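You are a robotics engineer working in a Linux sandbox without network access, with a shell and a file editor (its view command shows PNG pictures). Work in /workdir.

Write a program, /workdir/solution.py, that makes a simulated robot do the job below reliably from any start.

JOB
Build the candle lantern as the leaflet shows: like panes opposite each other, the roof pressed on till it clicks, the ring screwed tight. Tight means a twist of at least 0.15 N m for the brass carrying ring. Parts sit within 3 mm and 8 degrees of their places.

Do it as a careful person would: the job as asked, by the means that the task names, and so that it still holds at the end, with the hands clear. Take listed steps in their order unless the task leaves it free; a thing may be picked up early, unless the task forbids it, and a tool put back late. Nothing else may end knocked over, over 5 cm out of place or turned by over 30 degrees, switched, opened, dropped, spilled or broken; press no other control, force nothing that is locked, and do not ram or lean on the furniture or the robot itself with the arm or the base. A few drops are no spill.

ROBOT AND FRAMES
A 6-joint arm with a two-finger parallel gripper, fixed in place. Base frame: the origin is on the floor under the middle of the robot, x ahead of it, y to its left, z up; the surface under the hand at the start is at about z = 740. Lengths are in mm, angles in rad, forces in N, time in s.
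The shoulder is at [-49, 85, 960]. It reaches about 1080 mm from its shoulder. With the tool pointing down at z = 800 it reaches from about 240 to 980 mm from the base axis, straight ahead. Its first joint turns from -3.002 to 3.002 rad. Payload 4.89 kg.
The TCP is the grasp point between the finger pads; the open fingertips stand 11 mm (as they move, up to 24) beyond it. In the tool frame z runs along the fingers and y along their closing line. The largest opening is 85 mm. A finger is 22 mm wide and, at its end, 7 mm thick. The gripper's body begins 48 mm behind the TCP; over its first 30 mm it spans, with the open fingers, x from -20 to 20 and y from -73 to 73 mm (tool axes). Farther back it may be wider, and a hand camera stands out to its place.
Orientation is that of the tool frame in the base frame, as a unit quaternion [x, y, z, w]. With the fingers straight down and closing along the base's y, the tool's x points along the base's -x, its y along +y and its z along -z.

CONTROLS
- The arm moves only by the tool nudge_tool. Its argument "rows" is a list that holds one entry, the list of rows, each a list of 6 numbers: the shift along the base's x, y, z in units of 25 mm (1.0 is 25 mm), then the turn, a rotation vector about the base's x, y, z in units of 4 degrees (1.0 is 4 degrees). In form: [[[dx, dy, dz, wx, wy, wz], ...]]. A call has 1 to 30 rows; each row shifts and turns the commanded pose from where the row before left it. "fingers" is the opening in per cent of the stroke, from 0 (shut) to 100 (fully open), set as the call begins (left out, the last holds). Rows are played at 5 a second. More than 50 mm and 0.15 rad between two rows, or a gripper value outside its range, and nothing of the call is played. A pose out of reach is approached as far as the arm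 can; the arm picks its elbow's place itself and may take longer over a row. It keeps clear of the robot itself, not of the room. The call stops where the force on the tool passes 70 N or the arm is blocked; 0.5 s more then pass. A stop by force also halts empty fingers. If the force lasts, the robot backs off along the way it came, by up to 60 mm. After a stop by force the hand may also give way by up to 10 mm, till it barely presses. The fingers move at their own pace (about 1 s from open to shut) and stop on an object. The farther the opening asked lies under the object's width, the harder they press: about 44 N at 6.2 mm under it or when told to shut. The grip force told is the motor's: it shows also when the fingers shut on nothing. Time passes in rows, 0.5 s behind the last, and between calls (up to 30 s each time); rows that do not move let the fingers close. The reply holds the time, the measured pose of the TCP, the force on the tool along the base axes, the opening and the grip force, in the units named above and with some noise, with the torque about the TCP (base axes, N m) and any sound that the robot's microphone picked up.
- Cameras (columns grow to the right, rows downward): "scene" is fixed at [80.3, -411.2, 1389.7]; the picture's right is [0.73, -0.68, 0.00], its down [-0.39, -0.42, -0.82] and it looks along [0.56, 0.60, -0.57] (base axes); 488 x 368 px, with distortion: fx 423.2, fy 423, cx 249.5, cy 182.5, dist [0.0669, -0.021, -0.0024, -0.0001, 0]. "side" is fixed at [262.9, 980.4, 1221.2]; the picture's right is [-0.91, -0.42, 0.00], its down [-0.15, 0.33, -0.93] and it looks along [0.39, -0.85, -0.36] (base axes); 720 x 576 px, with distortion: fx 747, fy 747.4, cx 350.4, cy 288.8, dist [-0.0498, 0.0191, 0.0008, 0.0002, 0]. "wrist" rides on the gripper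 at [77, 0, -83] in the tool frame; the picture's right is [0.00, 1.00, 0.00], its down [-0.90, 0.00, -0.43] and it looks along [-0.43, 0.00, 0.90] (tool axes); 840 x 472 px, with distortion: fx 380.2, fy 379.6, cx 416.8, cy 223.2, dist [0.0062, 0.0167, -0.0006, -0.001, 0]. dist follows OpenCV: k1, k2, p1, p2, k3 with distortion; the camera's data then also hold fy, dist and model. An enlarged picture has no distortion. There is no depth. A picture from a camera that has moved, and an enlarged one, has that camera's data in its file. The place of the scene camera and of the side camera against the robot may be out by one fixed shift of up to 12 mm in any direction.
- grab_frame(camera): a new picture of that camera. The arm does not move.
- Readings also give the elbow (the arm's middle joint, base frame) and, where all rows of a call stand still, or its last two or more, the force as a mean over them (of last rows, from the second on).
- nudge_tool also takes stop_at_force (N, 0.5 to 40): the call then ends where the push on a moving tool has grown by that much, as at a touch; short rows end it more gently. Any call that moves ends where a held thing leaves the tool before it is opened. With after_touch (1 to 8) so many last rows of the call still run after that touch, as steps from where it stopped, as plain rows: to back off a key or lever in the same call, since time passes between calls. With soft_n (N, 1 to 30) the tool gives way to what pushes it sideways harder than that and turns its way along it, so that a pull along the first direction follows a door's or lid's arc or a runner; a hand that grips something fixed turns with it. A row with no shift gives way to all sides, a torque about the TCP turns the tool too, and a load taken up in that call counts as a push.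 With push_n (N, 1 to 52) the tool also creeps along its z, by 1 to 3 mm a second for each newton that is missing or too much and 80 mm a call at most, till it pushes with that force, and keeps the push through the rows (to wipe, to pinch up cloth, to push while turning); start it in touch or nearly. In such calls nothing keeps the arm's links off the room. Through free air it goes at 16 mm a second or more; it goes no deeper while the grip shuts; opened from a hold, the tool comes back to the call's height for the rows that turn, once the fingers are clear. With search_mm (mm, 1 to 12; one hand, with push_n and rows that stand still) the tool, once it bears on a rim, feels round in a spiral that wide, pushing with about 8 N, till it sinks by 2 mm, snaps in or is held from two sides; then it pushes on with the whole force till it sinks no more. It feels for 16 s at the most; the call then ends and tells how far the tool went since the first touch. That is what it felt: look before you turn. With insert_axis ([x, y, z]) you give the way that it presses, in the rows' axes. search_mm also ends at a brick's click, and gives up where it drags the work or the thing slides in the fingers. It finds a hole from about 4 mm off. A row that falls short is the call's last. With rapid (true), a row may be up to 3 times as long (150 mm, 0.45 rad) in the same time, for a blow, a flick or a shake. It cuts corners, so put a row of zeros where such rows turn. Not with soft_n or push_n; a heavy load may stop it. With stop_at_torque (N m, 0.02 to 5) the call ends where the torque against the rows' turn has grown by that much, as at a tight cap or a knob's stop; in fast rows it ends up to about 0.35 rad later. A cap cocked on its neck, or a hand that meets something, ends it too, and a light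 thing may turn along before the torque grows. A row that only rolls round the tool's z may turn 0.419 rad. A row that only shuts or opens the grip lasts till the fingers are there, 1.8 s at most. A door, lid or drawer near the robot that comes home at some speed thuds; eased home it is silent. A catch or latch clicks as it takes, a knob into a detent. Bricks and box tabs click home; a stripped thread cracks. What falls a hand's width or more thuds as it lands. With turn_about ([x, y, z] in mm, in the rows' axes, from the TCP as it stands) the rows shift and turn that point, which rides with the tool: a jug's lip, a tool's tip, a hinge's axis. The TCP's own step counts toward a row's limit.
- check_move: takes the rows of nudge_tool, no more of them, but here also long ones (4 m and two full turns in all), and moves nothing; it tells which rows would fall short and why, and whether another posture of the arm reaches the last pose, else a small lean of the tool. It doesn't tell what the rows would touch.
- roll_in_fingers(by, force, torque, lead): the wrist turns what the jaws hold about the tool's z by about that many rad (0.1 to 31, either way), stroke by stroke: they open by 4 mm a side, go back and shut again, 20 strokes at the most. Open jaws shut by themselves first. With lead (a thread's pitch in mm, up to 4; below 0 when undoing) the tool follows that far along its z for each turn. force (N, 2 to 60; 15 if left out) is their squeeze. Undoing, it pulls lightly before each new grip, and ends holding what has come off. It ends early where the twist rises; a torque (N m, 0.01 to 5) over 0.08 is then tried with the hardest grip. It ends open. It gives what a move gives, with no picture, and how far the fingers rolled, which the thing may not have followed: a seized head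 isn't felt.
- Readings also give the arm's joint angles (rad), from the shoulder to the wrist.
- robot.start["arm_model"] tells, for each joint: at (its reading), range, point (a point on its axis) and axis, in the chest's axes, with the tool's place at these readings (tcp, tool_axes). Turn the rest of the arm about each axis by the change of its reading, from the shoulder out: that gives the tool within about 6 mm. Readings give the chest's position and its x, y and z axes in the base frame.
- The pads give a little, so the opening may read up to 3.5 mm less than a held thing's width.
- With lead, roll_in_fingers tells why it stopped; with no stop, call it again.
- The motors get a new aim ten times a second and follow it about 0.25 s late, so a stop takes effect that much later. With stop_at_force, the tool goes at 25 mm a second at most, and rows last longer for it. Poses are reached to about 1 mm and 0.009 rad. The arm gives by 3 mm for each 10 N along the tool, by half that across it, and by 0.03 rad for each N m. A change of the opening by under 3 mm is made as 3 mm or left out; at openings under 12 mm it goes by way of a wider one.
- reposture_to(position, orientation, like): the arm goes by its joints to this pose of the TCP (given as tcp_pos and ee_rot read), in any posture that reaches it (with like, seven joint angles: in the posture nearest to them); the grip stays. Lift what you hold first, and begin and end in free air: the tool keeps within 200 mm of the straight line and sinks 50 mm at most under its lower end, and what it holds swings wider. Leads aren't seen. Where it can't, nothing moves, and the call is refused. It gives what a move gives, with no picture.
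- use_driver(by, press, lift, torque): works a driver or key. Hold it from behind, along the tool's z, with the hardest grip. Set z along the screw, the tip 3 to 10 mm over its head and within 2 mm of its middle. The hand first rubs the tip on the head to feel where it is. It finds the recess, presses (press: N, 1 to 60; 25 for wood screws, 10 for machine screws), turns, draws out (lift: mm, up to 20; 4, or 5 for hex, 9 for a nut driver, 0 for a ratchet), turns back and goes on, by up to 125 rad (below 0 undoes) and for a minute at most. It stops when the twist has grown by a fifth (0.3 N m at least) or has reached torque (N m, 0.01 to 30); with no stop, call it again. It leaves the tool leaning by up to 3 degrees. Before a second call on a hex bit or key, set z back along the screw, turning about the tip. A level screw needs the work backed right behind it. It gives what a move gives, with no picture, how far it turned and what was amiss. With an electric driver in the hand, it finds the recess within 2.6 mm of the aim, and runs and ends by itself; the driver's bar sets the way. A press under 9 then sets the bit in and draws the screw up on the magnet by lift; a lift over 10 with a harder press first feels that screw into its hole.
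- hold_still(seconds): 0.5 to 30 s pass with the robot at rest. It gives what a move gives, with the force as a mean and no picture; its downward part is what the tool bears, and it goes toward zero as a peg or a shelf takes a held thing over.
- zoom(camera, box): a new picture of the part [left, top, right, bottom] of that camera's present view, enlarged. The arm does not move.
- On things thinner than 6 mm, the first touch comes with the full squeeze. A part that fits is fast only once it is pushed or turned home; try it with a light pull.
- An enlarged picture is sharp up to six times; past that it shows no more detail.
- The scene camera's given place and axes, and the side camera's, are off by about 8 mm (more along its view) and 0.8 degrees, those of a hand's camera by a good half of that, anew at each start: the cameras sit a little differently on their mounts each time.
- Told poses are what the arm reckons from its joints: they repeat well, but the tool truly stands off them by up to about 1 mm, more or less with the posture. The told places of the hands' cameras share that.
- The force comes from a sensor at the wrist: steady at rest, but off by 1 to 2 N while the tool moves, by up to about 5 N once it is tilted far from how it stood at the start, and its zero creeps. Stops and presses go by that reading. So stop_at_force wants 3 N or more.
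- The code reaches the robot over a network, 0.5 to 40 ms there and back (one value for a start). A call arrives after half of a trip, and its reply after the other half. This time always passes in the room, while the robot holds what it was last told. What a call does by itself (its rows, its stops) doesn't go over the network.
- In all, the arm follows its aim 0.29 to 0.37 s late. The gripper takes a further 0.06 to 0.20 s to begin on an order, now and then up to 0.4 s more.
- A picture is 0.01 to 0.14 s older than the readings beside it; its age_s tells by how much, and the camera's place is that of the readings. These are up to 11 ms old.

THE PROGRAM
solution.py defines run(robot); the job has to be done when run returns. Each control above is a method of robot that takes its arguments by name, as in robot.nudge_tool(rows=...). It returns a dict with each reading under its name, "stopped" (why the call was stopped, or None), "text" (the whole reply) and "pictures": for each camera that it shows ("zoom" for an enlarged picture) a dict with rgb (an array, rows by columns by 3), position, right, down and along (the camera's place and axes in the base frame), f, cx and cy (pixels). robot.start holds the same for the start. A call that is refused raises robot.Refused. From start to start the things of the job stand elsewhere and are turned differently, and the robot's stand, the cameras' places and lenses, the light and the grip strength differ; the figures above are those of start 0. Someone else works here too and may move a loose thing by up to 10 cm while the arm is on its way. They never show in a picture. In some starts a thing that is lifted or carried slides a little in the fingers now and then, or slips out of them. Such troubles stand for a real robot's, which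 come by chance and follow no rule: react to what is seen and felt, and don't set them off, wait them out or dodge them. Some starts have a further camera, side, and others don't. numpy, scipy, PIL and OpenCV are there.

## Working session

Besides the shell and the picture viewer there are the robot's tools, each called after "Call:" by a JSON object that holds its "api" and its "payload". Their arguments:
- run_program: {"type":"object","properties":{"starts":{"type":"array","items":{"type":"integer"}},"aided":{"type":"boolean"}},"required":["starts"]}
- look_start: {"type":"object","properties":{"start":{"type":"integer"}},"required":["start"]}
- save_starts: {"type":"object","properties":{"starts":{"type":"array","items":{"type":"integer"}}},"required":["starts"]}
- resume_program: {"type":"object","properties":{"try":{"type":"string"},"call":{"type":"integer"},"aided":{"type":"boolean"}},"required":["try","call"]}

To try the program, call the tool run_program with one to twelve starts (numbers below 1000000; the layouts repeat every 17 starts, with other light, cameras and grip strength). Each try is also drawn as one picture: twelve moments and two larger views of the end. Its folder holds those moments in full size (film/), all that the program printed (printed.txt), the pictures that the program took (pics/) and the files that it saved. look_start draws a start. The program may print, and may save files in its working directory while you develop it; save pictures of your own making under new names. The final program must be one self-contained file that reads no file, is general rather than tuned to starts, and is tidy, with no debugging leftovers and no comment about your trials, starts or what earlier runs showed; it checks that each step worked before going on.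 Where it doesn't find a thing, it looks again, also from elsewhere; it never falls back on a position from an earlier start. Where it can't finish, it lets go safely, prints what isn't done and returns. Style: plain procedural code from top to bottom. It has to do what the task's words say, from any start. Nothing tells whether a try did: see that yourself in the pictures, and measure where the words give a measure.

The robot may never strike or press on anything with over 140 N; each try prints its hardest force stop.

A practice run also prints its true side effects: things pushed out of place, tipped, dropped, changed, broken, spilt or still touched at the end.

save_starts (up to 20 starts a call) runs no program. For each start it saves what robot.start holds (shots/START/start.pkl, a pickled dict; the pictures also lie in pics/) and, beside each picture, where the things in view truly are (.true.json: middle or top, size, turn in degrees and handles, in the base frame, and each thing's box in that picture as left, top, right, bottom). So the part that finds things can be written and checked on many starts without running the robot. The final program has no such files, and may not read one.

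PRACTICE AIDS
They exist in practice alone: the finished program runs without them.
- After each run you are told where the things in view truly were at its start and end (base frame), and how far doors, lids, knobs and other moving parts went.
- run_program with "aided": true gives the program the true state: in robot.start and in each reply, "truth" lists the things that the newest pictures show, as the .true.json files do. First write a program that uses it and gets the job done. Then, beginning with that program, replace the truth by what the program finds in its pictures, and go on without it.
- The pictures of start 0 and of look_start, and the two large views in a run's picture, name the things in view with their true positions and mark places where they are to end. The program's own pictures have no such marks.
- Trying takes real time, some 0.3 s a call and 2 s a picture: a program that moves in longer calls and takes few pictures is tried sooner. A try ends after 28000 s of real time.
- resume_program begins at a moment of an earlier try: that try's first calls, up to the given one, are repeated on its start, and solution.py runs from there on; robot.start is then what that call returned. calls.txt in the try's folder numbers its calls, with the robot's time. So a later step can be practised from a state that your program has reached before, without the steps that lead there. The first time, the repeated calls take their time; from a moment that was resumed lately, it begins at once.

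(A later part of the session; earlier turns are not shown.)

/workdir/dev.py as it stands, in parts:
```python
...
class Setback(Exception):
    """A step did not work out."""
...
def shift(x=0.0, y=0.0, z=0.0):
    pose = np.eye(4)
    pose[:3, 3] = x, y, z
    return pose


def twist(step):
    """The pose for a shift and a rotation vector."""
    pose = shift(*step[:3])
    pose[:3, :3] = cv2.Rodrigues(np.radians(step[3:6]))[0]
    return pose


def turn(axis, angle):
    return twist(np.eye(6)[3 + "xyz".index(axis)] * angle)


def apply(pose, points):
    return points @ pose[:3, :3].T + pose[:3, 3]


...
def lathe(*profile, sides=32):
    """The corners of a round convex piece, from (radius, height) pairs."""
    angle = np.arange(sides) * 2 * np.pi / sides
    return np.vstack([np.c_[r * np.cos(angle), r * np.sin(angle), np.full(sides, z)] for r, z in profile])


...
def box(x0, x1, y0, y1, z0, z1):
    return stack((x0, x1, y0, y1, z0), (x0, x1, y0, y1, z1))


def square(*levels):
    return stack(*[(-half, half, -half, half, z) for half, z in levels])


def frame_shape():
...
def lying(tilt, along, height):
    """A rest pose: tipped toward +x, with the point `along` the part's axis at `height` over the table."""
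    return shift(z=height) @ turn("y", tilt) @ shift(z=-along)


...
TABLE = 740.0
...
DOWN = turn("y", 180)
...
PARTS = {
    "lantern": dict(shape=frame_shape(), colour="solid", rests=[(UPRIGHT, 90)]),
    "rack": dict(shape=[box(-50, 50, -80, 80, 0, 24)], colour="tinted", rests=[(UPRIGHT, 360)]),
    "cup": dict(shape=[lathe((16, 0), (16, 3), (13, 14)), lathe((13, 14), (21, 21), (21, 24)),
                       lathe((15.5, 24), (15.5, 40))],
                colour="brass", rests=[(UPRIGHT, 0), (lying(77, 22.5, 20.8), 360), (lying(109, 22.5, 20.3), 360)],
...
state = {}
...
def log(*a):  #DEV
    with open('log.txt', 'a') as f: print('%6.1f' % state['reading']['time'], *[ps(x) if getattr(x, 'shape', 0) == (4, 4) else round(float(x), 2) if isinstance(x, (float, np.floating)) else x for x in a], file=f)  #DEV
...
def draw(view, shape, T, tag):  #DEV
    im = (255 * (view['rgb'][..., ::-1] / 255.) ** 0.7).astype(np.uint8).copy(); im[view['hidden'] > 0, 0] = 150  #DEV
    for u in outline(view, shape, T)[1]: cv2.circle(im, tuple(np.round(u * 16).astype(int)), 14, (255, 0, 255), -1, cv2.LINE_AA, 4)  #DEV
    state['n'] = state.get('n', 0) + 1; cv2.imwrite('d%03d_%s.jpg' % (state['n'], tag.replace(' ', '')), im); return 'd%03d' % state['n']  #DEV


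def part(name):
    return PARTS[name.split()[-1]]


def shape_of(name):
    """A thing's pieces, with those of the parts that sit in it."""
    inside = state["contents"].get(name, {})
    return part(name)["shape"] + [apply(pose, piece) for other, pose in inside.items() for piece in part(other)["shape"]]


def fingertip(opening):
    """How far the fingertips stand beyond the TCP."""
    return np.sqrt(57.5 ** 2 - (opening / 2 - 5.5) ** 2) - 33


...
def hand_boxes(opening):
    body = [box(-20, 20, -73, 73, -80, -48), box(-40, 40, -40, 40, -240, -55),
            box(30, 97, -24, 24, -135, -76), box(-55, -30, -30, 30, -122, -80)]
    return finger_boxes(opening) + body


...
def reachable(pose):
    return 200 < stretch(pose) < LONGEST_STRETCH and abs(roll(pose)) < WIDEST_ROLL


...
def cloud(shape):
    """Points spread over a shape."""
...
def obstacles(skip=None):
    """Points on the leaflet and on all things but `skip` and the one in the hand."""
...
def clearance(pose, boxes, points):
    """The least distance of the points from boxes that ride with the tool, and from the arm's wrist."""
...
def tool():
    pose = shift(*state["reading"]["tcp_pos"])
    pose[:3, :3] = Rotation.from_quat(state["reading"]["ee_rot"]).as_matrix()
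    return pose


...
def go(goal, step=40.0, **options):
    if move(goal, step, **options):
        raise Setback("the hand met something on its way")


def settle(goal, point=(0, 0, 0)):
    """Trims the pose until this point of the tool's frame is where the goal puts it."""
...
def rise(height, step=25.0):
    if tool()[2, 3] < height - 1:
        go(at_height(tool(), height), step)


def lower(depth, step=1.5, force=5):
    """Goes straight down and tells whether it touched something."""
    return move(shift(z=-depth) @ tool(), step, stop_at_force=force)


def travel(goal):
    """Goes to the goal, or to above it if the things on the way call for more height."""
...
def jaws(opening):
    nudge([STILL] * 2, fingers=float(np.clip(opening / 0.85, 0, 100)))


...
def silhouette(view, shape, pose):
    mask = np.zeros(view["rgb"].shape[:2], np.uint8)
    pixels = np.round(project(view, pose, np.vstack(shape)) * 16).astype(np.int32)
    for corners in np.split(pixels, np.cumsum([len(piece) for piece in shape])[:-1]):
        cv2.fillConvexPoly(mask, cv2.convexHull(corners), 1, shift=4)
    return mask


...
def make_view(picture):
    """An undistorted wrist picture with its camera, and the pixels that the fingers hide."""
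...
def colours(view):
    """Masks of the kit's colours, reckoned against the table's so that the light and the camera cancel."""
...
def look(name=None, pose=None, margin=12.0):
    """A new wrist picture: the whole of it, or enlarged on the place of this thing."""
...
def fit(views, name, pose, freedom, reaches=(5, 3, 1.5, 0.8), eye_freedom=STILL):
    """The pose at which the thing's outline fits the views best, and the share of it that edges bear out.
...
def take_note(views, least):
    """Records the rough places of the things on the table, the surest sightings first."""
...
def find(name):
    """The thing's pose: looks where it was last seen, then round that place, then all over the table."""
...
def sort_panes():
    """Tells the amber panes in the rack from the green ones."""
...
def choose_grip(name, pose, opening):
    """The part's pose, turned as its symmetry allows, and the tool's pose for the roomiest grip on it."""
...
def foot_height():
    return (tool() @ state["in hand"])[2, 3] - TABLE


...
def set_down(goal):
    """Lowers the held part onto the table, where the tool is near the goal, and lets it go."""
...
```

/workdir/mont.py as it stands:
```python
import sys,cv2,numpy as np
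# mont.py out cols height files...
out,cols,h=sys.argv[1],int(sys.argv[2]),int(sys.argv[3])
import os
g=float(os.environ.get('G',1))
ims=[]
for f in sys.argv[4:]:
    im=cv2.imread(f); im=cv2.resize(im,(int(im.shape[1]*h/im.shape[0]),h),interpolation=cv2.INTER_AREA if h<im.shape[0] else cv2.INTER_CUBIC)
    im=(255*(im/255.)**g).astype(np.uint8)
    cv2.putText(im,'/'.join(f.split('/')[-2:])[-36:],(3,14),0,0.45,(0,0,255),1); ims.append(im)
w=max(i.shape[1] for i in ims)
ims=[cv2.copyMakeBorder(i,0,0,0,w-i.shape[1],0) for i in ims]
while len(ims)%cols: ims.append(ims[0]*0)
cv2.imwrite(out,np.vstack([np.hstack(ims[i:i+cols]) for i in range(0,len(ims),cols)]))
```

View /workdir/v/a.png

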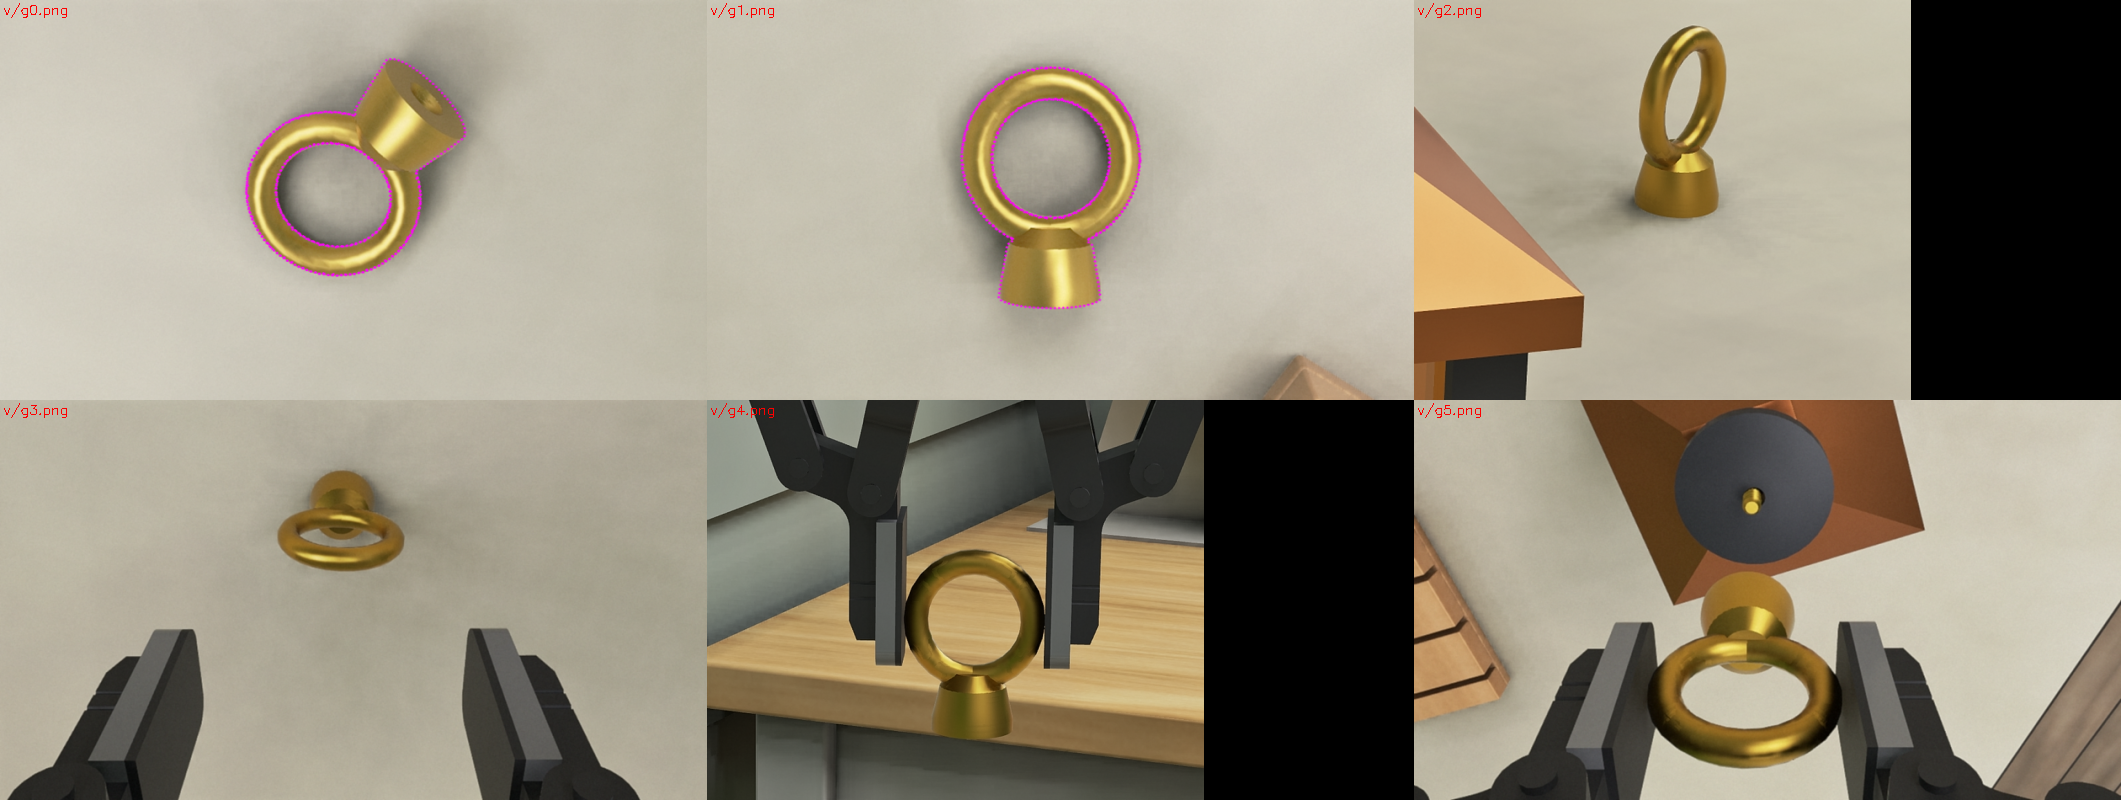

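```bash
cd /workdir && cat > ed.py <<'EOF'
import re
class Ed:
    def __init__(s,f='dev.py'): s.f=f; s.s=open(f).read()
    def rep(s,a,b):
        assert s.s.count(a)==1,(s.s.count(a),a); s.s=s.s.replace(a,b)
    def fn(s,name,text):
        m=re.search(r'^def %s\(.*?(?=^\S|\Z)'%name,s.s[s.s.index('def %s('%name):].replace('def','\0ef',0),re.S|re.M)
        a=s.s.index('\ndef %s('%name)+1; m=re.search(r'^\S',s.s[a+1:].split('\n',1)[1],re.M)
        b=len(s.s) if not m else s.s.index('\n',a)+1+m.start()
        s.s=s.s[:a]+(text.strip('\n')+('\n\n\n' if m else '\n') if text else '')+s.s[b:]
    def save(s): compile(s.s,s.f,'exec'); open(s.f,'w').write(s.s); open('solution.py','w').write(s.s)
EOF
python3 - <<'EOF'
from ed import Ed
e=Ed()
e.fn('ring_shape','''
def ring_shape():
    wire = lathe((3.15, 0), sides=12) + [0, 15.05, 0]
    hoop = [apply(shift(z=28.6) @ turn("x", angle), wire) for angle in range(0, 361, 15)]
    return [lathe((10.4, 0), (8.8, 11.2), (5.5, 14.5))] + [np.vstack(pair) for pair in zip(hoop, hoop[1:])]
''')
e.rep("lying(99, 28, 5.5)","lying(99.4, 28.6, 5.8)"); e.rep("pivot=28,","pivot=28.6,")
e.rep('''    "roof": dict(''','''    "edge": dict(shape=[box(-43, 43, -1.5, 1.5, 103.8, 104)], colour="tinted"),
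    "roof": dict(''')
e.rep("lathe((19.4, 36), (19.4, 58)), lathe((3, 58), (3, 80))","lathe((19.2, 36), (19.2, 58)), lathe((2.8, 58), (2.8, 79), (2, 80))")
e.rep('set(PARTS) - {"pane"}','set(PARTS) - {"pane", "edge"}')
e.rep("    for trim in range(6):","    for trim in range(8):")
e.rep("norm(error * [1, 1, 0.5]) < 0.25","norm(error * [1, 1, 0.3]) < 0.25 + 0.06 * trim")
e.fn('sort_panes','''
def find_pane(name):
    """The slot and the pose of a pane of this name's colour in the rack."""
    rack = find("rack")
    view = look("rack", rack)
    colours(view)
    redness = {}
    for slot, pose in state["contents"]["rack"].items():
        edge = silhouette(view, shape_of("edge"), rack @ pose) > view["hidden"]
        redness[slot] = np.median(view["red"][edge]) if edge.any() else 0.0
    log('redness', np.array(list(redness.values())) * 10)  #DEV
    sign = 1 if "amber" in name else -1
    slot = max(redness, key=lambda slot: sign * redness[slot])
    if sign * redness[slot] < 0.08:
        raise Setback(f"the {name} is not in the rack")
    return slot, rack @ state["contents"]["rack"][slot]
''')
e.rep("        sort_panes()\n","")
e.rep('''    if name in state["contents"]["rack"]:
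        pose = find("rack") @ state["contents"]["rack"][name]
    else:
        pose = find(name)
''','''    slot, pose = find_pane(name) if name.endswith("pane") else (None, find(name))
''')
e.rep('''state["contents"]["rack"].pop(name, None)''','''state["contents"]["rack"].pop(slot, None)
    state["clouds"]["rack"] = cloud(shape_of("rack"))''')
e.rep('''"rack" if name in state["contents"]["rack"] else name''','''"rack" if name.endswith("pane") else name''')
e.rep('''    view = look(name, pose)
    seen, support''','''    name = plain_part(name)
    view = look(name, pose)
    seen, support''')
e.rep('''def seen_at(''','''def plain_part(name):
    """What shows plainly of a part from above: of a clear pane, only its top edge."""
    return "edge" if name.endswith("pane") else name


def seen_at(''')
e.rep('''if state["held"] not in (None, name):''','''if state["held"] and name in (None, "lantern"):''')
e.fn('check_hold','''
def check_hold():
    """Looks at the part in the fingers and records how far it has slid down in them."""
    name, expected = plain_part(state["held"]), tool() @ state["in hand"]
    view = look(name, expected)
    slides, reach = ((0,), 5) if name == "edge" else ((0, 4, 8, 12, -4), 2)
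    fits = [fit([view], name, shift(z=-slide) @ expected, (0, 0.3, 8, 0, 0, 0), (reach, reach, 1.2, 0.8)) for slide in slides]
    pose, support = max(fits, key=lambda entry: entry[1] - 0.003 * norm(entry[0][:3, 3] - expected[:3, 3]))
    free = fit([view], name, pose, (3, 1, 4, 0, 4, 0), (2, 1.2, 0.8))  #DEV
    log('  hold', name, (inv(expected) @ pose)[:3, 3], [round(float(f[1]), 2) for f in fits], 'free', inv(expected) @ free[0], free[1], draw(view, shape_of(name), pose, 'ho' + name))  #DEV
    if support > 0.4:
        state["in hand"] = inv(tool()) @ pose
''')
e.s=e.s.replace("check_hold(name)","check_hold()")
e.rep('''        view = make_view(state["robot"].zoom(camera="wrist", box=window)["pictures"]["zoom"])
''','''        reply = state["robot"].zoom(camera="wrist", box=window)
        view = make_view(reply["pictures"]["zoom"])
        for t in reply.get('truth') or []:  #DEV
            if state['held'] and name != 'lantern' and t['name'].endswith(state['held'].split()[-1]) and norm(t['centre'] - tool()[:3, 3]) < 75: log('   TRUE held', apply(inv(tool() @ state['in hand']), np.array(t['centre'])) - [0, 0, t['size'][2] / 2], t['tilt'])  #DEV
''')
e.save()
EOF
```

```text
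(no output)
```

Call:
{"api": "run_program", "payload": {"starts": [1,2,4,6], "aided": true}}

```text
start 1: the program ran to its end; ended at 805 s after 484 calls; force stops 0; side effects: none; picture: runs/014_start1/film.png
truly, at the start (base frame, mm): cast lantern frame middle [784.0, 224.0, 801.0], turned 113.0 degrees; brass candle cup middle [707.0, -33.0, 760.0], turned 124.0 degrees; beeswax candle middle [724.0, 338.0, 768.0], turned 153.0 degrees; amber glass pane middle [779.0, 424.0, 800.0], turned 8.0 degrees; green glass pane middle [768.0, 504.0, 800.0], turned 8.0 degrees; amber glass pane middle [774.0, 464.0, 800.0], turned 8.0 degrees; green glass pane middle [763.0, 543.0, 800.0], turned 8.0 degrees; chimney cowl middle [598.0, 54.0, 747.0], turned 178.0 degrees; copper lantern roof middle [540.0, 244.0, 780.0], turned 59.0 degrees; brass carrying ring middle [624.0, 433.0, 747.0], turned 60.0 degrees
truly, at the end (base frame, mm): cast lantern frame middle [784.0, 224.0, 801.0], turned 113.0 degrees; brass candle cup middle [785.0, 225.0, 774.0], turned 160.0 degrees; beeswax candle middle [785.0, 225.0, 806.0], turned -124.0 degrees; amber glass pane middle [767.0, 268.0, 806.0], turned 23.0 degrees; green glass pane middle [828.0, 242.0, 806.0], turned -67.0 degrees; amber glass pane middle [803.0, 181.0, 806.0], turned 23.0 degrees; green glass pane middle [740.0, 207.0, 806.0], turned -67.0 degrees; chimney cowl middle [785.0, 225.0, 919.0], turned -144.0 degrees; copper lantern roof middle [784.0, 224.0, 894.0], turned 113.0 degrees; brass carrying ring middle [784.0, 224.0, 949.0], turned 1.0 degrees; lantern leaflet middle [1029.0, 251.0, 873.0], turned -79.0 degrees
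The lantern is built.

start 2: the program ran to its end; ended at 820 s after 466 calls; force stops 0; side effects: none; picture: runs/014_start2/film.png
truly, at the start (base frame, mm): cast lantern frame middle [628.0, 220.0, 801.0], turned -1.0 degrees; brass candle cup middle [836.0, 253.0, 760.0], turned 169.0 degrees; beeswax candle middle [650.0, -49.0, 768.0], turned -167.0 degrees; amber glass pane middle [783.0, 386.0, 800.0], turned -31.0 degrees; green glass pane middle [824.0, 454.0, 800.0], turned -31.0 degrees; amber glass pane middle [804.0, 420.0, 800.0], turned -31.0 degrees; green glass pane middle [845.0, 488.0, 800.0], turned -31.0 degrees; chimney cowl middle [617.0, 58.0, 747.0], turned -29.0 degrees; copper lantern roof middle [899.0, 81.0, 780.0], turned -104.0 degrees; brass carrying ring middle [631.0, 531.0, 747.0], turned 65.0 degrees
truly, at the end (base frame, mm): cast lantern frame middle [628.0, 221.0, 801.0], turned -1.0 degrees; brass candle cup middle [629.0, 221.0, 774.0], turned 153.0 degrees; beeswax candle middle [629.0, 220.0, 806.0], turned -153.0 degrees; amber glass pane middle [630.0, 268.0, 806.0], turned -2.0 degrees; green glass pane middle [582.0, 222.0, 806.0], turned 89.0 degrees; amber glass pane middle [628.0, 174.0, 806.0], turned -1.0 degrees; green glass pane middle [675.0, 220.0, 806.0], turned 89.0 degrees; chimney cowl middle [628.0, 220.0, 919.0], turned -16.0 degrees; copper lantern roof middle [628.0, 221.0, 894.0], turned -91.0 degrees; brass carrying ring middle [628.0, 221.0, 949.0], turned -172.0 degrees
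The lantern is built.

start 4: the program ran to its end; ended at 193 s after 120 calls; force stops 0; side effects: none; picture: runs/014_start4/film.png
truly, at the start (base frame, mm): cast lantern frame middle [519.0, 573.0, 801.0], turned -69.0 degrees; brass candle cup middle [803.0, 328.0, 760.0], turned -139.0 degrees; beeswax candle middle [750.0, 40.0, 768.0], turned 15.0 degrees; amber glass pane middle [706.0, 558.0, 800.0], turned 12.0 degrees; green glass pane middle [690.0, 636.0, 800.0], turned 12.0 degrees; amber glass pane middle [698.0, 597.0, 800.0], turned 12.0 degrees; green glass pane middle [681.0, 675.0, 800.0], turned 12.0 degrees; chimney cowl middle [631.0, 15.0, 747.0], turned -43.0 degrees; copper lantern roof middle [574.0, 305.0, 780.0], turned -172.0 degrees; brass carrying ring middle [561.0, 722.0, 747.0], turned 76.0 degrees
truly, at the end (base frame, mm): cast lantern frame middle [519.0, 573.0, 801.0], turned -69.0 degrees; brass candle cup middle [719.0, 328.0, 760.0], turned -146.0 degrees; beeswax candle middle [750.0, 40.0, 768.0], turned 15.0 degrees; amber glass pane middle [706.0, 558.0, 800.0], turned 12.0 degrees; green glass pane middle [690.0, 636.0, 800.0], turned 12.0 degrees; amber glass pane middle [698.0, 597.0, 800.0], turned 12.0 degrees; green glass pane middle [681.0, 675.0, 800.0], turned 12.0 degrees; chimney cowl middle [631.0, 15.0, 747.0], turned -43.0 degrees; copper lantern roof middle [574.0, 305.0, 780.0], turned -172.0 degrees; brass carrying ring middle [561.0, 722.0, 747.0], turned 76.0 degrees; lantern leaflet middle [983.0, 302.0, 873.0], turned -99.0 degrees; slotted pane rack middle [694.0, 616.0, 752.0], turned 12.0 degrees
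84.0 the cup is no longer where it was
109.0 the cup slipped out of the fingers
133.0 the cup is no longer where it was
162.0 the fingers missed the cup
192.9 the fingers missed the cup
Not fitted: cup, candle, first amber pane, second amber pane, first green pane, second green pane, roof, cowl, ring (the fingers missed the cup).

start 6: the program ran to its end; ended at 195 s after 116 calls; force stops 0; side effects: none; picture: runs/014_start6/film.png
truly, at the start (base frame, mm): cast lantern frame middle [560.0, 246.0, 801.0], turned 0.0 degrees; brass candle cup middle [778.0, 295.0, 760.0], turned -108.0 degrees; beeswax candle middle [648.0, 287.0, 768.0], turned -78.0 degrees; amber glass pane middle [750.0, 447.0, 800.0], turned -22.0 degrees; green glass pane middle [780.0, 521.0, 800.0], turned -22.0 degrees; amber glass pane middle [765.0, 484.0, 800.0], turned -22.0 degrees; green glass pane middle [795.0, 558.0, 800.0], turned -22.0 degrees; chimney cowl middle [602.0, -48.0, 747.0], turned 17.0 degrees; copper lantern roof middle [834.0, 45.0, 780.0], turned -94.0 degrees; brass carrying ring middle [620.0, 420.0, 747.0], turned 156.0 degrees
truly, at the end (base frame, mm): cast lantern frame middle [560.0, 246.0, 801.0], turned 0.0 degrees; brass candle cup middle [781.0, 335.0, 760.0], turned -118.0 degrees; beeswax candle middle [648.0, 287.0, 768.0], turned -78.0 degrees; amber glass pane middle [750.0, 447.0, 800.0], turned -22.0 degrees; green glass pane middle [780.0, 521.0, 800.0], turned -22.0 degrees; amber glass pane middle [765.0, 484.0, 800.0], turned -22.0 degrees; green glass pane middle [795.0, 558.0, 800.0], turned -22.0 degrees; chimney cowl middle [602.0, -48.0, 747.0], turned 17.0 degrees; copper lantern roof middle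 [834.0, 45.0, 780.0], turned -94.0 degrees; brass carrying ring middle [620.0, 420.0, 747.0], turned 156.0 degrees; slotted pane rack middle [772.0, 503.0, 752.0], turned -22.0 degrees; lantern leaflet middle [1006.0, 358.0, 873.0], turned -97.0 degrees
80.7 the cup slipped out of the fingers
107.3 the fingers missed the cup
137.6 the fingers missed the cup
164.4 the fingers missed the cup
195.1 the fingers missed the cup
Not fitted: cup, candle, first amber pane, second amber pane, first green pane, second green pane, roof, cowl, ring (the fingers missed the cup).
```

```bash
cd /workdir && grep -vE "noted|settle" runs/014_start6/log.txt | cut -c1-190 | sed -n 3,24p; echo;  grep -E "shut|!!|SETB" runs/014_start4/log.txt | cut -c1-190; echo; grep -hE "hold|TRUE|down|press|eased" runs/014_start2/log.txt | cut -c1-150; grep -E "spot|tighten|stroke (0|1|2|11|12) " runs/014_start2/log.txt
```

```text
  58.8 calibrated [559.6 246.3 740. ] yaw -0.5 tilt 0.0 0.79 [2.3 0.4 0.6] [-1.   2.6 -6.3] ['d002', 'd003', 'd004']
  64.0 examine cup [777.9 295.3 740. ] yaw 2.7 tilt 0.0 [1.0, 0.25, 0.26, 0.24, 0.24, 1.0] d005
  64.0 grip cup [777.9 295.3 790.6] yaw 17.7 tilt 180.0 48.66 0
  69.9   there cup [ 0.2 -0.1  0. ] 0.92 d006
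  75.7   there cup [ 0.  -0.2 -0.1] 0.94 d007
  77.4   shut 30.8 [-0.5  0.1 50.8] yaw 0.1 tilt 179.8 [1.4, -0.4, 3.1]
  80.7    !! [777.4, 294.9, 931.5] 0.0 [-0.1, 0.0, 0.2] ['heard: thud', 'stopped in row 6: the held thing left the tool; the commanded pose is now the measured one']
  80.7 SETBACK the cup slipped out of the fingers
  83.8 examine cup [787.8 318.1 755.7] yaw 111.4 tilt 77.0 [0.7, 0.4, 0.39, 0.44, 0.19, 0.05] d008
  83.8 spot [779.8 338.5 740. ] yaw 111.4 tilt 0.0 [800. 300. 740.] yaw 71.4 tilt 0.0
  95.6   there cup [ 0.6 -0.2  0.1] 0.68 d009
 104.5   there cup [0.7 0.2 0.2] 0.63 d010
 106.0   shut 41.6 [21.9  0.4 20.7] yaw -0.2 tilt 103.0 [0.0, 0.0, 0.5]
 107.3 SETBACK the fingers missed the cup
 114.7 examine cup [787.8 317.6 755.7] yaw 111.2 tilt 77.0 [0.92, 0.77, 0.45, 0.38, 0.29, 0.92] d011
 114.7 spot [779.8 338.  740. ] yaw 111.2 tilt 0.0 [800. 300. 740.] yaw 71.2 tilt 0.0
 125.9   there cup [ 0.5 -0.4  0.1] 0.67 d012
 134.8   there cup [0.1 0.  0.1] 0.64 d013
 136.3   shut 41.6 [21.7 -0.5 20.7] yaw 0.2 tilt 103.2 [0.0, -0.3, 0.0]
 137.6 SETBACK the fingers missed the cup
 145.0 examine cup [787.7 317.3 755.7] yaw 111.6 tilt 77.0 [0.92, 0.74, 0.44, 0.37, 0.23, 0.93] d014
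 145.0 spot [779.6 337.7 740. ] yaw 111.6 tilt 0.0 [800. 300. 740.] yaw 71.6 tilt 0.0

  84.0 SETBACK the cup is no longer where it was
 105.8   shut 30.8 [ 0.4  0.  50.3] yaw 0.2 tilt 179.6 [0.1, -0.6, 0.5]
 109.0    !! [724.7, 343.3, 922.5] 0.0 [-0.5, -0.3, 0.2] ['stopped in row 5: the held thing left the tool; the commanded pose is now the measured one']
 109.0 SETBACK the cup slipped out of the fingers
 133.0 SETBACK the cup is no longer where it was
 160.1    !! [724.4, 385.0, 788.9] 0.0 [-0.6, 0.2, 1.6] ['stopped in row 2: the held thing left the tool; the commanded pose is now the measured one']
 160.1   shut 0.0 [ 4.6  0.1 41.7] yaw 0.1 tilt 134.9 [-0.6, 0.2, 1.6]
 162.0 SETBACK the fingers missed the cup
 191.6   shut 39.2 [ 5.1 -0.1 41.3] yaw -0.2 tilt 134.9 [0.2, 0.0, 1.4]
 192.9 SETBACK the fingers missed the cup

  99.5    TRUE held [ 0.4 -0.4 -0.5] 0
  99.5   hold cup [ 0.   0.  -0.4] [0.92, 0.92, 0.74, 0.13, 0.92] free [-0.1  0.  -0.5] yaw -0.0 tilt 0.4 0.95 d008
 113.3   down cup (0, 0) True -0.17 [0.3, 0.6, 0.7]
 139.8    TRUE held [-0.1 -0.1  0. ] 1
 139.8   hold candle [ 0.  -0.2  0.2] [0.97, 0.97, 0.39, 0.45, 0.97] free [-0.4 -0.3  0.7] yaw 0.0 tilt 0.1 0.96 d015
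 152.6   down candle (0, 0) True 0.23 [0.0, 0.2, 1.0]
 184.2    TRUE held [ 1.1 -0.6  0.2] 1
 184.2   hold edge [ 0.  -0.2  1.7] [1.0] free [-0.1 -0.5  2.3] yaw -0.0 tilt 0.0 1.0 d022
 208.3   down first amber pane (0, 0) True 1.89 [0.5, 0.0, -0.7]
 236.7    TRUE held [ 0.8 -0.5 -0.1] 0
 236.7   hold edge [-0.  -0.1  2.3] [0.98] free [-0.1 -0.5  2.9] yaw -0.0 tilt 0.1 0.78 d029
 254.2   down second amber pane (0, 0) True 2.21 [0.0, 1.0, 0.6]
 254.2    TRUE held [ 0.7 -0.1 -2.2] 0
 254.2   hold edge [ 0.  -0.2 -3.7] [1.0] free [-0.1 -0.4 -3. ] yaw -0.0 tilt 0.1 1.0 d031
 284.5    TRUE held [ 0.7 -0.3  0.4] 0
 284.5   hold edge [ 0.  -0.2  1. ] [1.0] free [-0.1 -0.4  1.5] yaw 0.0 tilt 0.0 1.0 d037
 304.4   down first green pane (0, 0) True 0.89 [-0.1, 0.5, 0.8]
 335.4    TRUE held [ 0.3 -0.4  0. ] 0
 335.4   hold edge [-0.  -0.1  0.8] [1.0] free [ 0.  -0.2  0.7] yaw -0.0 tilt 0.1 0.96 d044
 354.0   down second green pane (0, 0) True 1.0 [0.0, -0.2, 1.1]
 387.3    TRUE held [-0.1 -0.4 -0.1] 0
 387.3   hold roof [0.  0.1 0.8] [0.89, 0.89, 0.89, 0.05, 0.88] free [0.  0.1 0.8] yaw -0.0 tilt 0.2 0.99 d051
 401.3   down roof (0, 0) True 2.4 [-0.2, 0.7, -0.1]
 401.3    TRUE held [ 0.4 -0.3 -0.4] 0
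 401.3   hold roof [-0.   0.1  0.1] [0.88, 0.88, 0.88, 0.88, 0.88] free [0.  0.1 0.2] yaw -0.0 tilt 0.2 0.9 d053
 403.7   press 15 116.23 [-3.0, 0.5, 13.1]
 406.0   press 25 116.13 [-5.2, -0.4, 21.7]
 408.2   press 35 114.63 [-7.0, -0.5, 32.9]
 410.5   eased 114.63 [-0.1, 0.3, 0.1]
 439.8    TRUE held [-0.8 -0.3 -0.4] 0
 439.8   hold cowl [-0.  -0.  -0.9] [0.93, 0.93, 0.93, 0.93, 0.39] free [-0.7 -0.2 -0.2] yaw -0.0 tilt 0.0 0.91 d059
 453.8   down cowl (0, 0) True -0.52 [-0.2, 1.1, 1.1]
 488.7   set down [614.9 548.6 750.1] yaw -44.7 tilt 99.1 0.01
 528.8   set down [634.8 529.1 740.2] yaw -43.8 tilt 0.4 0.19
 566.2    TRUE held [-0.4  0.1  0.1] 0
 566.2   hold ring [ 0.   0.3 -0.5] [0.95, 0.95, 0.39, 0.38, 0.95] free [-0.4  0.3  0. ] yaw 0.0 tilt 0.1 0.96 d071
 574.7   down ring (0, 0) True -0.04 [-3.4, -1.6, 0.2]
 462.9 spot [635.2 529.3 740. ] yaw -24.6 tilt 0.0 [635.2 529.3 740. ] yaw -44.6 tilt 0.0
 578.4   stroke 0 [628.6 220.3 971.7] yaw -81.4 tilt 180.0 [-3.4, -1.6, 3.1] [-0.13, 0.08, 0.02] 37.2
 595.5   stroke 1 [628.2 220.3 971.6] yaw -80.8 tilt 179.6 [1.5, -1.5, 4.9] [-0.04, 0.07, 0.02] 37.2
 613.7   stroke 2 [628.2 220.1 970.6] yaw -81.4 tilt 179.5 [-0.1, -2.3, 1.5] [-0.16, -0.07, 0.03] 37.2
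 807.7   stroke 11 [628.3 220.  965.6] yaw -73.3 tilt 179.8 [-0.3, 0.6, 0.1] [-0.16, -0.04, -0.13] 37.2
 809.0   tighten [628.3 220.  965.6] yaw -75.6 tilt 179.8 [0.0, 1.4, 0.1] [-0.23, 0.04, 0.2]
 810.2   tighten [628.3 219.9 965.6] yaw -78.4 tilt 179.8 [-0.2, 0.7, 0.5] [-0.1, 0.01, 0.28]
 811.5   tighten [628.3 219.9 965.6] yaw -81.2 tilt 179.8 [0.1, 1.0, 0.2] [-0.15, 0.07, 0.34]
```

```bash
cd /workdir && grep -vE "noted|settle" runs/014_start4/log.txt | cut -c1-170 | sed -n 15,34p; rm -f v/a.png && python3 mont.py v/a.png 4 270 $(ls runs/014_start4/d*.jpg | sed -n '10,16p') runs/014_start6/d010*.jpg
```

```text
 109.0 SETBACK the cup slipped out of the fingers
 112.2 examine cup [723.3 374.7 767.6] yaw 85.9 tilt 109.0 [0.95, 0.55, 0.23, 0.36, 0.44, 0.0] d011
 112.2 spot [724.9 395.9 740. ] yaw 85.9 tilt 0.0 [760. 240. 740.] yaw 105.9 tilt 0.0
 120.4   there cup [ 0.3  0.3 -0.1] 0.91 d012
 133.0   there cup [-0.8 -0.  -0. ] 0.06 d013
 133.0 SETBACK the cup is no longer where it was
 139.0 examine cup [721.7 359.1 755.7] yaw 84.4 tilt 77.0 [0.86, 0.54, 0.39, 0.47, 0.23, 0.19] d014
 139.0 spot [723.8 380.9 740. ] yaw 84.4 tilt 0.0 [723.8 380.9 740. ] yaw 84.4 tilt 0.0
 155.6   there cup [-0.2  0.3  0.1] 0.82 d015
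 160.1    !! [724.4, 385.0, 788.9] 0.0 [-0.6, 0.2, 1.6] ['stopped in row 2: the held thing left the tool; the commanded pose is now the measured one']
 160.1   shut 0.0 [ 4.6  0.1 41.7] yaw 0.1 tilt 134.9 [-0.6, 0.2, 1.6]
 162.0 SETBACK the fingers missed the cup
 169.2 examine cup [716.6 310.6 755.7] yaw 83.4 tilt 77.0 [0.97, 0.62, 0.52, 0.42, 0.3, 0.06] d016
 169.2 spot [719.1 332.4 740. ] yaw 83.4 tilt 0.0 [719.1 332.4 740. ] yaw 83.4 tilt 0.0
 187.0   there cup [0.3 0.3 0.1] 0.82 d017
 191.6   shut 39.2 [ 5.1 -0.1 41.3] yaw -0.2 tilt 134.9 [0.2, 0.0, 1.4]
 192.9 SETBACK the fingers missed the cup
```

View /workdir/v/a.png

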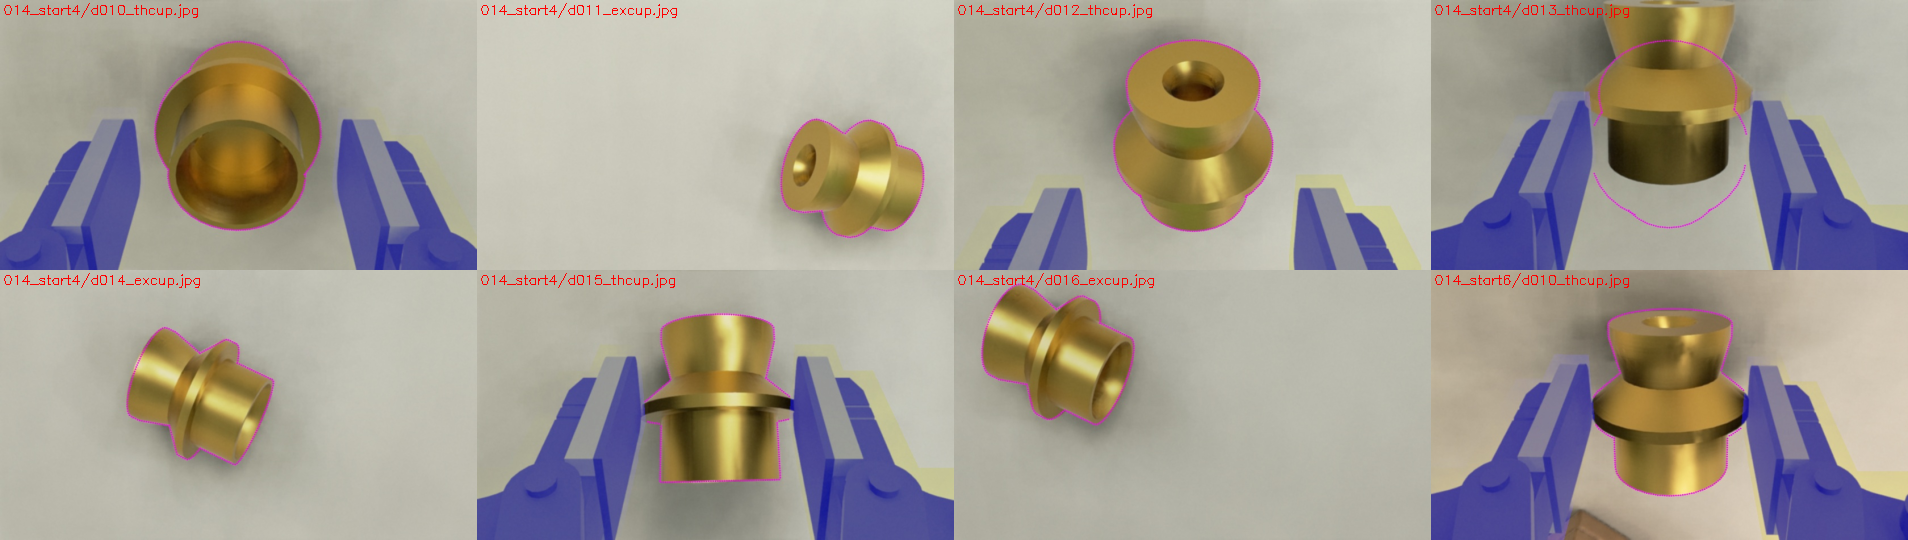

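```bash
cd /workdir && python3 - <<'EOF'
from ed import Ed
e=Ed()
e.fn('lying','')
a=e.s.index('# shape: convex pieces;'); b=e.s.index('state = {}')
e.s=e.s[:a]+'''# shape: convex pieces. period: the turn after which it looks the same when upright (0 if round).
# pivot, girth: where along its axis it is gripped when it lies, and how wide it is there.
# rests: the tilts at which it can rest, each with the pivot's height.
# width, hold, grips: for the grip from above, the opening, the fingertips' height over the foot, and
# the turn between two such grips. mouth, seat: the foot's height where it meets its place, and when home.
PARTS = {
    "lantern": dict(shape=frame_shape(), colour="solid", period=90, pivot=0, rests={0: 0}),
    "rack": dict(shape=[box(-50, 50, -80, 80, 0, 24)], colour="tinted", period=360, pivot=0, rests={0: 0}),
    "cup": dict(shape=[lathe((16, 0), (16, 3), (13, 14)), lathe((13, 14), (21, 21), (21, 24)),
                       lathe((15.5, 24), (15.5, 40))],
                colour="brass", period=0, pivot=22.5, girth=42, rests={0: 22.5, 77: 20.8, 109: 20.3, 180: 17.5},
                width=31, hold=27, grips=15, mouth=28, seat=14),
    "candle": dict(shape=[lathe((10, 0), (11, 2), (11, 52), (7, 56))],
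                   colour="wax", period=0, pivot=32, girth=22, rests={0: 32, 90: 11, 180: 24},
                   width=22, hold=32, grips=15, mouth=54, seat=38),
    "pane": dict(shape=[box(-43, 43, -1.5, 1.5, 0, 104)], colour="tinted",
                 width=3, hold=84, grips=180, mouth=122, seat=14),
    "edge": dict(shape=[box(-43, 43, -1.5, 1.5, 103.8, 104)], colour="tinted"),
    "roof": dict(shape=[square((60, 0), (60, 9), (21, 36)), lathe((19.2, 36), (19.2, 58)),
                        lathe((2.8, 58), (2.8, 79), (2, 80))],
                 colour="tinted", period=90, pivot=0, rests={0: 0},
                 width=38, hold=37.5, grips=90, mouth=122, seat=114),
    "cowl": dict(shape=[lathe((27, 0), (27, 8), (7, 13))],
                 colour="dark", period=0, pivot=5, girth=54, rests={0: 5, 90: 27, 180: 8},
                 width=54, hold=1.5, grips=15, mouth=194, seat=172),
    "ring": dict(shape=ring_shape(), colour="yellow", period=180, pivot=28.6, girth=37.5, rests={0: 28.6, 99.4: 5.8},
                 width=37.5, hold=18, grips=180, mouth=194, seat=185),
}

'''+e.s[b:]
e.rep('''        for rest, period in part(name)["rests"]:
''','''        for tilt, height in part(name)["rests"].items():
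            rest = shift(z=height) @ turn("y", tilt) @ shift(z=-part(name)["pivot"])
            period = 360 if tilt % 180 else part(name)["period"]
''')
e.rep('''def at_height(''','''def heading(pose):
    return np.degrees(np.arctan2(-pose[0, 1], pose[1, 1]))


def tilt_of(pose):
    return np.degrees(np.arccos(np.clip(pose[2, 2], -1, 1)))


def at_height(''')
e.rep('turn("z", np.degrees(np.arctan2(-pose[0, 1], pose[1, 1])))','turn("z", heading(pose))')
e.fn('shut_on','''
def shut_on(name, pose, width):
    """Shuts the jaws on the part at this pose and checks their opening."""
    in_hand = inv(tool()) @ pose
    jaws(0)
    log('  shut', state['reading']['opening'], in_hand, state['reading']['ft_force'])  #DEV
    if not 0.9 * width - 1.5 < state["reading"]["opening"] < width + 2.5:
        jaws(width + 18)
        raise Setback(f"the fingers missed the {name}")
    across = in_hand[:3, 1] * np.sign(in_hand[1, 1])
    squared = twist(np.r_[0, 0, 0, np.degrees(np.cross(across, [0, 1, 0]))]) @ in_hand
    state["held"], state["in hand"] = name, shift(y=-squared[1, 3]) @ squared
''')
e.fn('seen_at','''
def seen_at(name, pose):
    """The part's pose in a new picture if that shows it where it is expected, else None."""
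    name = plain_part(name)
    view = look(name, pose)
    seen, support = fit([view], name, pose, (2, 2, 0.3, 0, 0, 2), (2.5, 1.2, 0.8))
    log('  there', name, (inv(tool()) @ seen)[:3, 3] - (inv(tool()) @ pose)[:3, 3], support, draw(view, shape_of(name), seen, 'th' + name))  #DEV
    return seen if support > 0.45 and norm(seen[:2, 3] - pose[:2, 3]) < 2.5 else None
''')
e.fn('still_there','''
def still_there(name, pose):
    seen = seen_at(name, pose)
    if seen is None:
        raise Setback(f"the {name} is no longer where it was")
    return seen
''')
e.fn('take','''
def take(name, pose, grip, width):
    """Comes down on the part from above it, looking again on the way, and grips it."""
    above = apply(pose, np.vstack(shape_of(name)))[:, 2].max() + 34
    go(at_height(grip, above), 5, stop_at_force=8)
    still_there(name, pose)
    go(shift(z=2) @ grip, 3, stop_at_force=5)
    settle(grip, (0, 0, 20))
    shut_on(name, still_there(name, pose), width)
''')
e.fn('pick','''
def pick(name):
    """Finds the part, stands it up if it lies, and lifts it from above."""
    slot, pose = find_pane(name) if name.endswith("pane") else (None, find(name))
    take_note([look()], 0.8)
    for attempt in range(4):
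        if tilt_of(pose) > 20:
            tip_up(name, pose)
            pose = find(name)
    if tilt_of(pose) > 20:
        raise Setback(f"the {name} does not stay upright")
    width = part(name)["width"]
    pose, grip = choose_grip(name, pose, width + 18)
    jaws(width + 18)
    travel(grip)
    take(name, pose, grip, width)
    state["taken from"] = grip
    rise(grip[2, 3] + 30, 8)
    if slot:
        rise(grip[2, 3] + 120)
        del state["contents"]["rack"][slot]
        state["clouds"]["rack"] = cloud(shape_of("rack"))
''')
e.rep("(0, 0.3, 8, 0, 0, 0), (reach","freedom, (reach")
e.rep('''    fits = [fit([view], name, shift(z=-slide)''','''    freedom = (0, 0.3, 8, 0, 0, 0) if name == "edge" else (0.7, 0.3, 8, 0, 0.7, 0)
    fits = [fit([view], name, shift(z=-slide)''')
e.rep('''        if not touched and foot_height() > home - 3:
            touched = lower(foot_height() - home + 5, 1.5, 8)''','''        if not touched and foot_height() > home - 3:
            touched = lower(foot_height() - home + 10, 1.5, 8)''')
e.rep("if touched and abs(foot_height() - home) > 2:","if touched and not -4 < foot_height() - home < slack:")
e.rep('''< (2 if name == "ring" else 3):''','''< slack:''')
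e.rep('''    home = mouth - 3 if name == "ring" else part(name)["seat"]
''','''    home, slack = (mouth - 3, 1.8) if name == "ring" else (part(name)["seat"], 3.5)
''')
e.fn('tilted_grip','')
e.fn('spot_under','')
e.fn('roomy_spot','''
def roomy_spot(name, here, swing):
    """The nearest place and heading on the table where the hand has room for these poses."""
    boxes, points, top = hand_boxes(part(name)["girth"] + 18), obstacles(skip=name), state["table top"]
    cells = [cell for cell in top[::3]
             if (norm(top - cell, axis=1) < 70).sum() > 34 and norm((points - cell)[:, :2], axis=1).min() > 70]
    spots = [(norm(cell - here[:3, 3]) + abs(yaw), shift(*(cell - here[:3, 3])) @ here @ turn("z", yaw))
             for cell in cells + [here[:3, 3]] for yaw in range(-180, 180, 20)]
    for way, spot in sorted(spots, key=lambda entry: entry[0]):
        lift, room, margins = (100, 22, (-6, 6)) if way else (60, 14, (0,))
        poses = [spot @ turn("z", yaw) @ pose for yaw in margins for pose in swing]
        if all(reachable(pose) and reachable(shift(z=lift) @ pose) and clearance(pose, boxes, points) > room for pose in poses):
            return spot
    raise Setback(f"there is no room to stand the {name} up")
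''')
e.fn('stand_up','''
def carry_lying(name, pose, here, spot):
    """Moves a lying part, whose pivot is over `here`, to the spot."""
    girth, points = part(name)["girth"], obstacles(skip=name)
    height = max(apply(pose, np.array([0, 0, part(name)["pivot"]]))[2] - TABLE - 8, 1.2)
    grips = [shift(z=height + 11 * abs(np.sin(np.radians(lean)))) @ turn("z", yaw) @ turn("y", lean) @ shift(z=fingertip(girth)) @ DOWN
             for lean in sorted(range(-16, 17, 2), key=abs) for yaw in (0, 180)]
    grips = [grip for grip in grips if reachable(shift(z=30) @ here @ grip) and reachable(shift(z=30) @ spot @ grip)]
    if not grips:
        raise Setback(f"the {name} is out of reach")
    grip = max(grips, key=lambda grip: min(clearance(here @ grip, hand_boxes(girth + 14), points), 8))
    jaws(girth + 14)
    travel(here @ grip)
    take(name, pose, here @ grip, girth)
    state["taken from"] = here @ grip
    rise(tool()[2, 3] + 30, 8)
    travel(spot @ grip)
    set_down(spot @ grip)


def tip_up(name, pose):
    """Tips a lying part to its next rest toward upright or, if there is no room for that, moves it to where there is."""
    girth, rests, tilt = part(name)["girth"], part(name)["rests"], tilt_of(pose)
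    x, y, z = apply(pose, np.array([0, 0, part(name)["pivot"]]))
    here = shift(x, y, TABLE) @ turn("z", heading(pose))
    new_tilt = min(rest for rest in rests if rest > tilt - 112)
    low, high = z - TABLE, rests[new_tilt]
    last = max((new_tilt - tilt) / 2, -45 if high > 15 else -28)
    # A low pivot is taken with a corner of the pads, which keeps their other corner off the table.
    corner, depth = (7.5, 3.5) if low < 15 else (-7.5, 3.5) if high < 15 else (0, 8)
    swing = [shift(z=height) @ turn("y", lean) @ DOWN @ shift(corner, 0, depth - fingertip(girth))
             for height, lean in ((low, last + tilt - new_tilt), (high, 25), (high, 0), (high, -25), (high, last))]
    spot = roomy_spot(name, here, swing)
    log('spot', here, spot)  #DEV
    if not np.allclose(spot, here):
        carry_lying(name, pose, here, spot)
        return
    grip, over, release = here @ swing[0], shift(z=70) @ here @ swing[2], here @ swing[-1]
    jaws(girth + 12)
    travel(over)
    go(over, 25)
    go(shift(z=70) @ grip)
    try:
        take(name, pose, grip, girth)
        state["taken from"] = grip
        go(at_height(grip, max(grip[2, 3], release[2, 3]) + 25), 8)
        go(shift(z=25) @ release)
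        set_down(release)
    finally:
        if not state["held"]:
            rise(over[2, 3], 10)
            go(over)
''')
e.rep('shut_on("ring", back @ state["in hand"])','shut_on("ring", back @ state["in hand"], part("ring")["width"])')
e.rep("for attempt in range(5):","for attempt in range(8):"); e.rep("attempt == 4 or","attempt == 7 or")
e.save()
EOF
```

```text
(no output)
```

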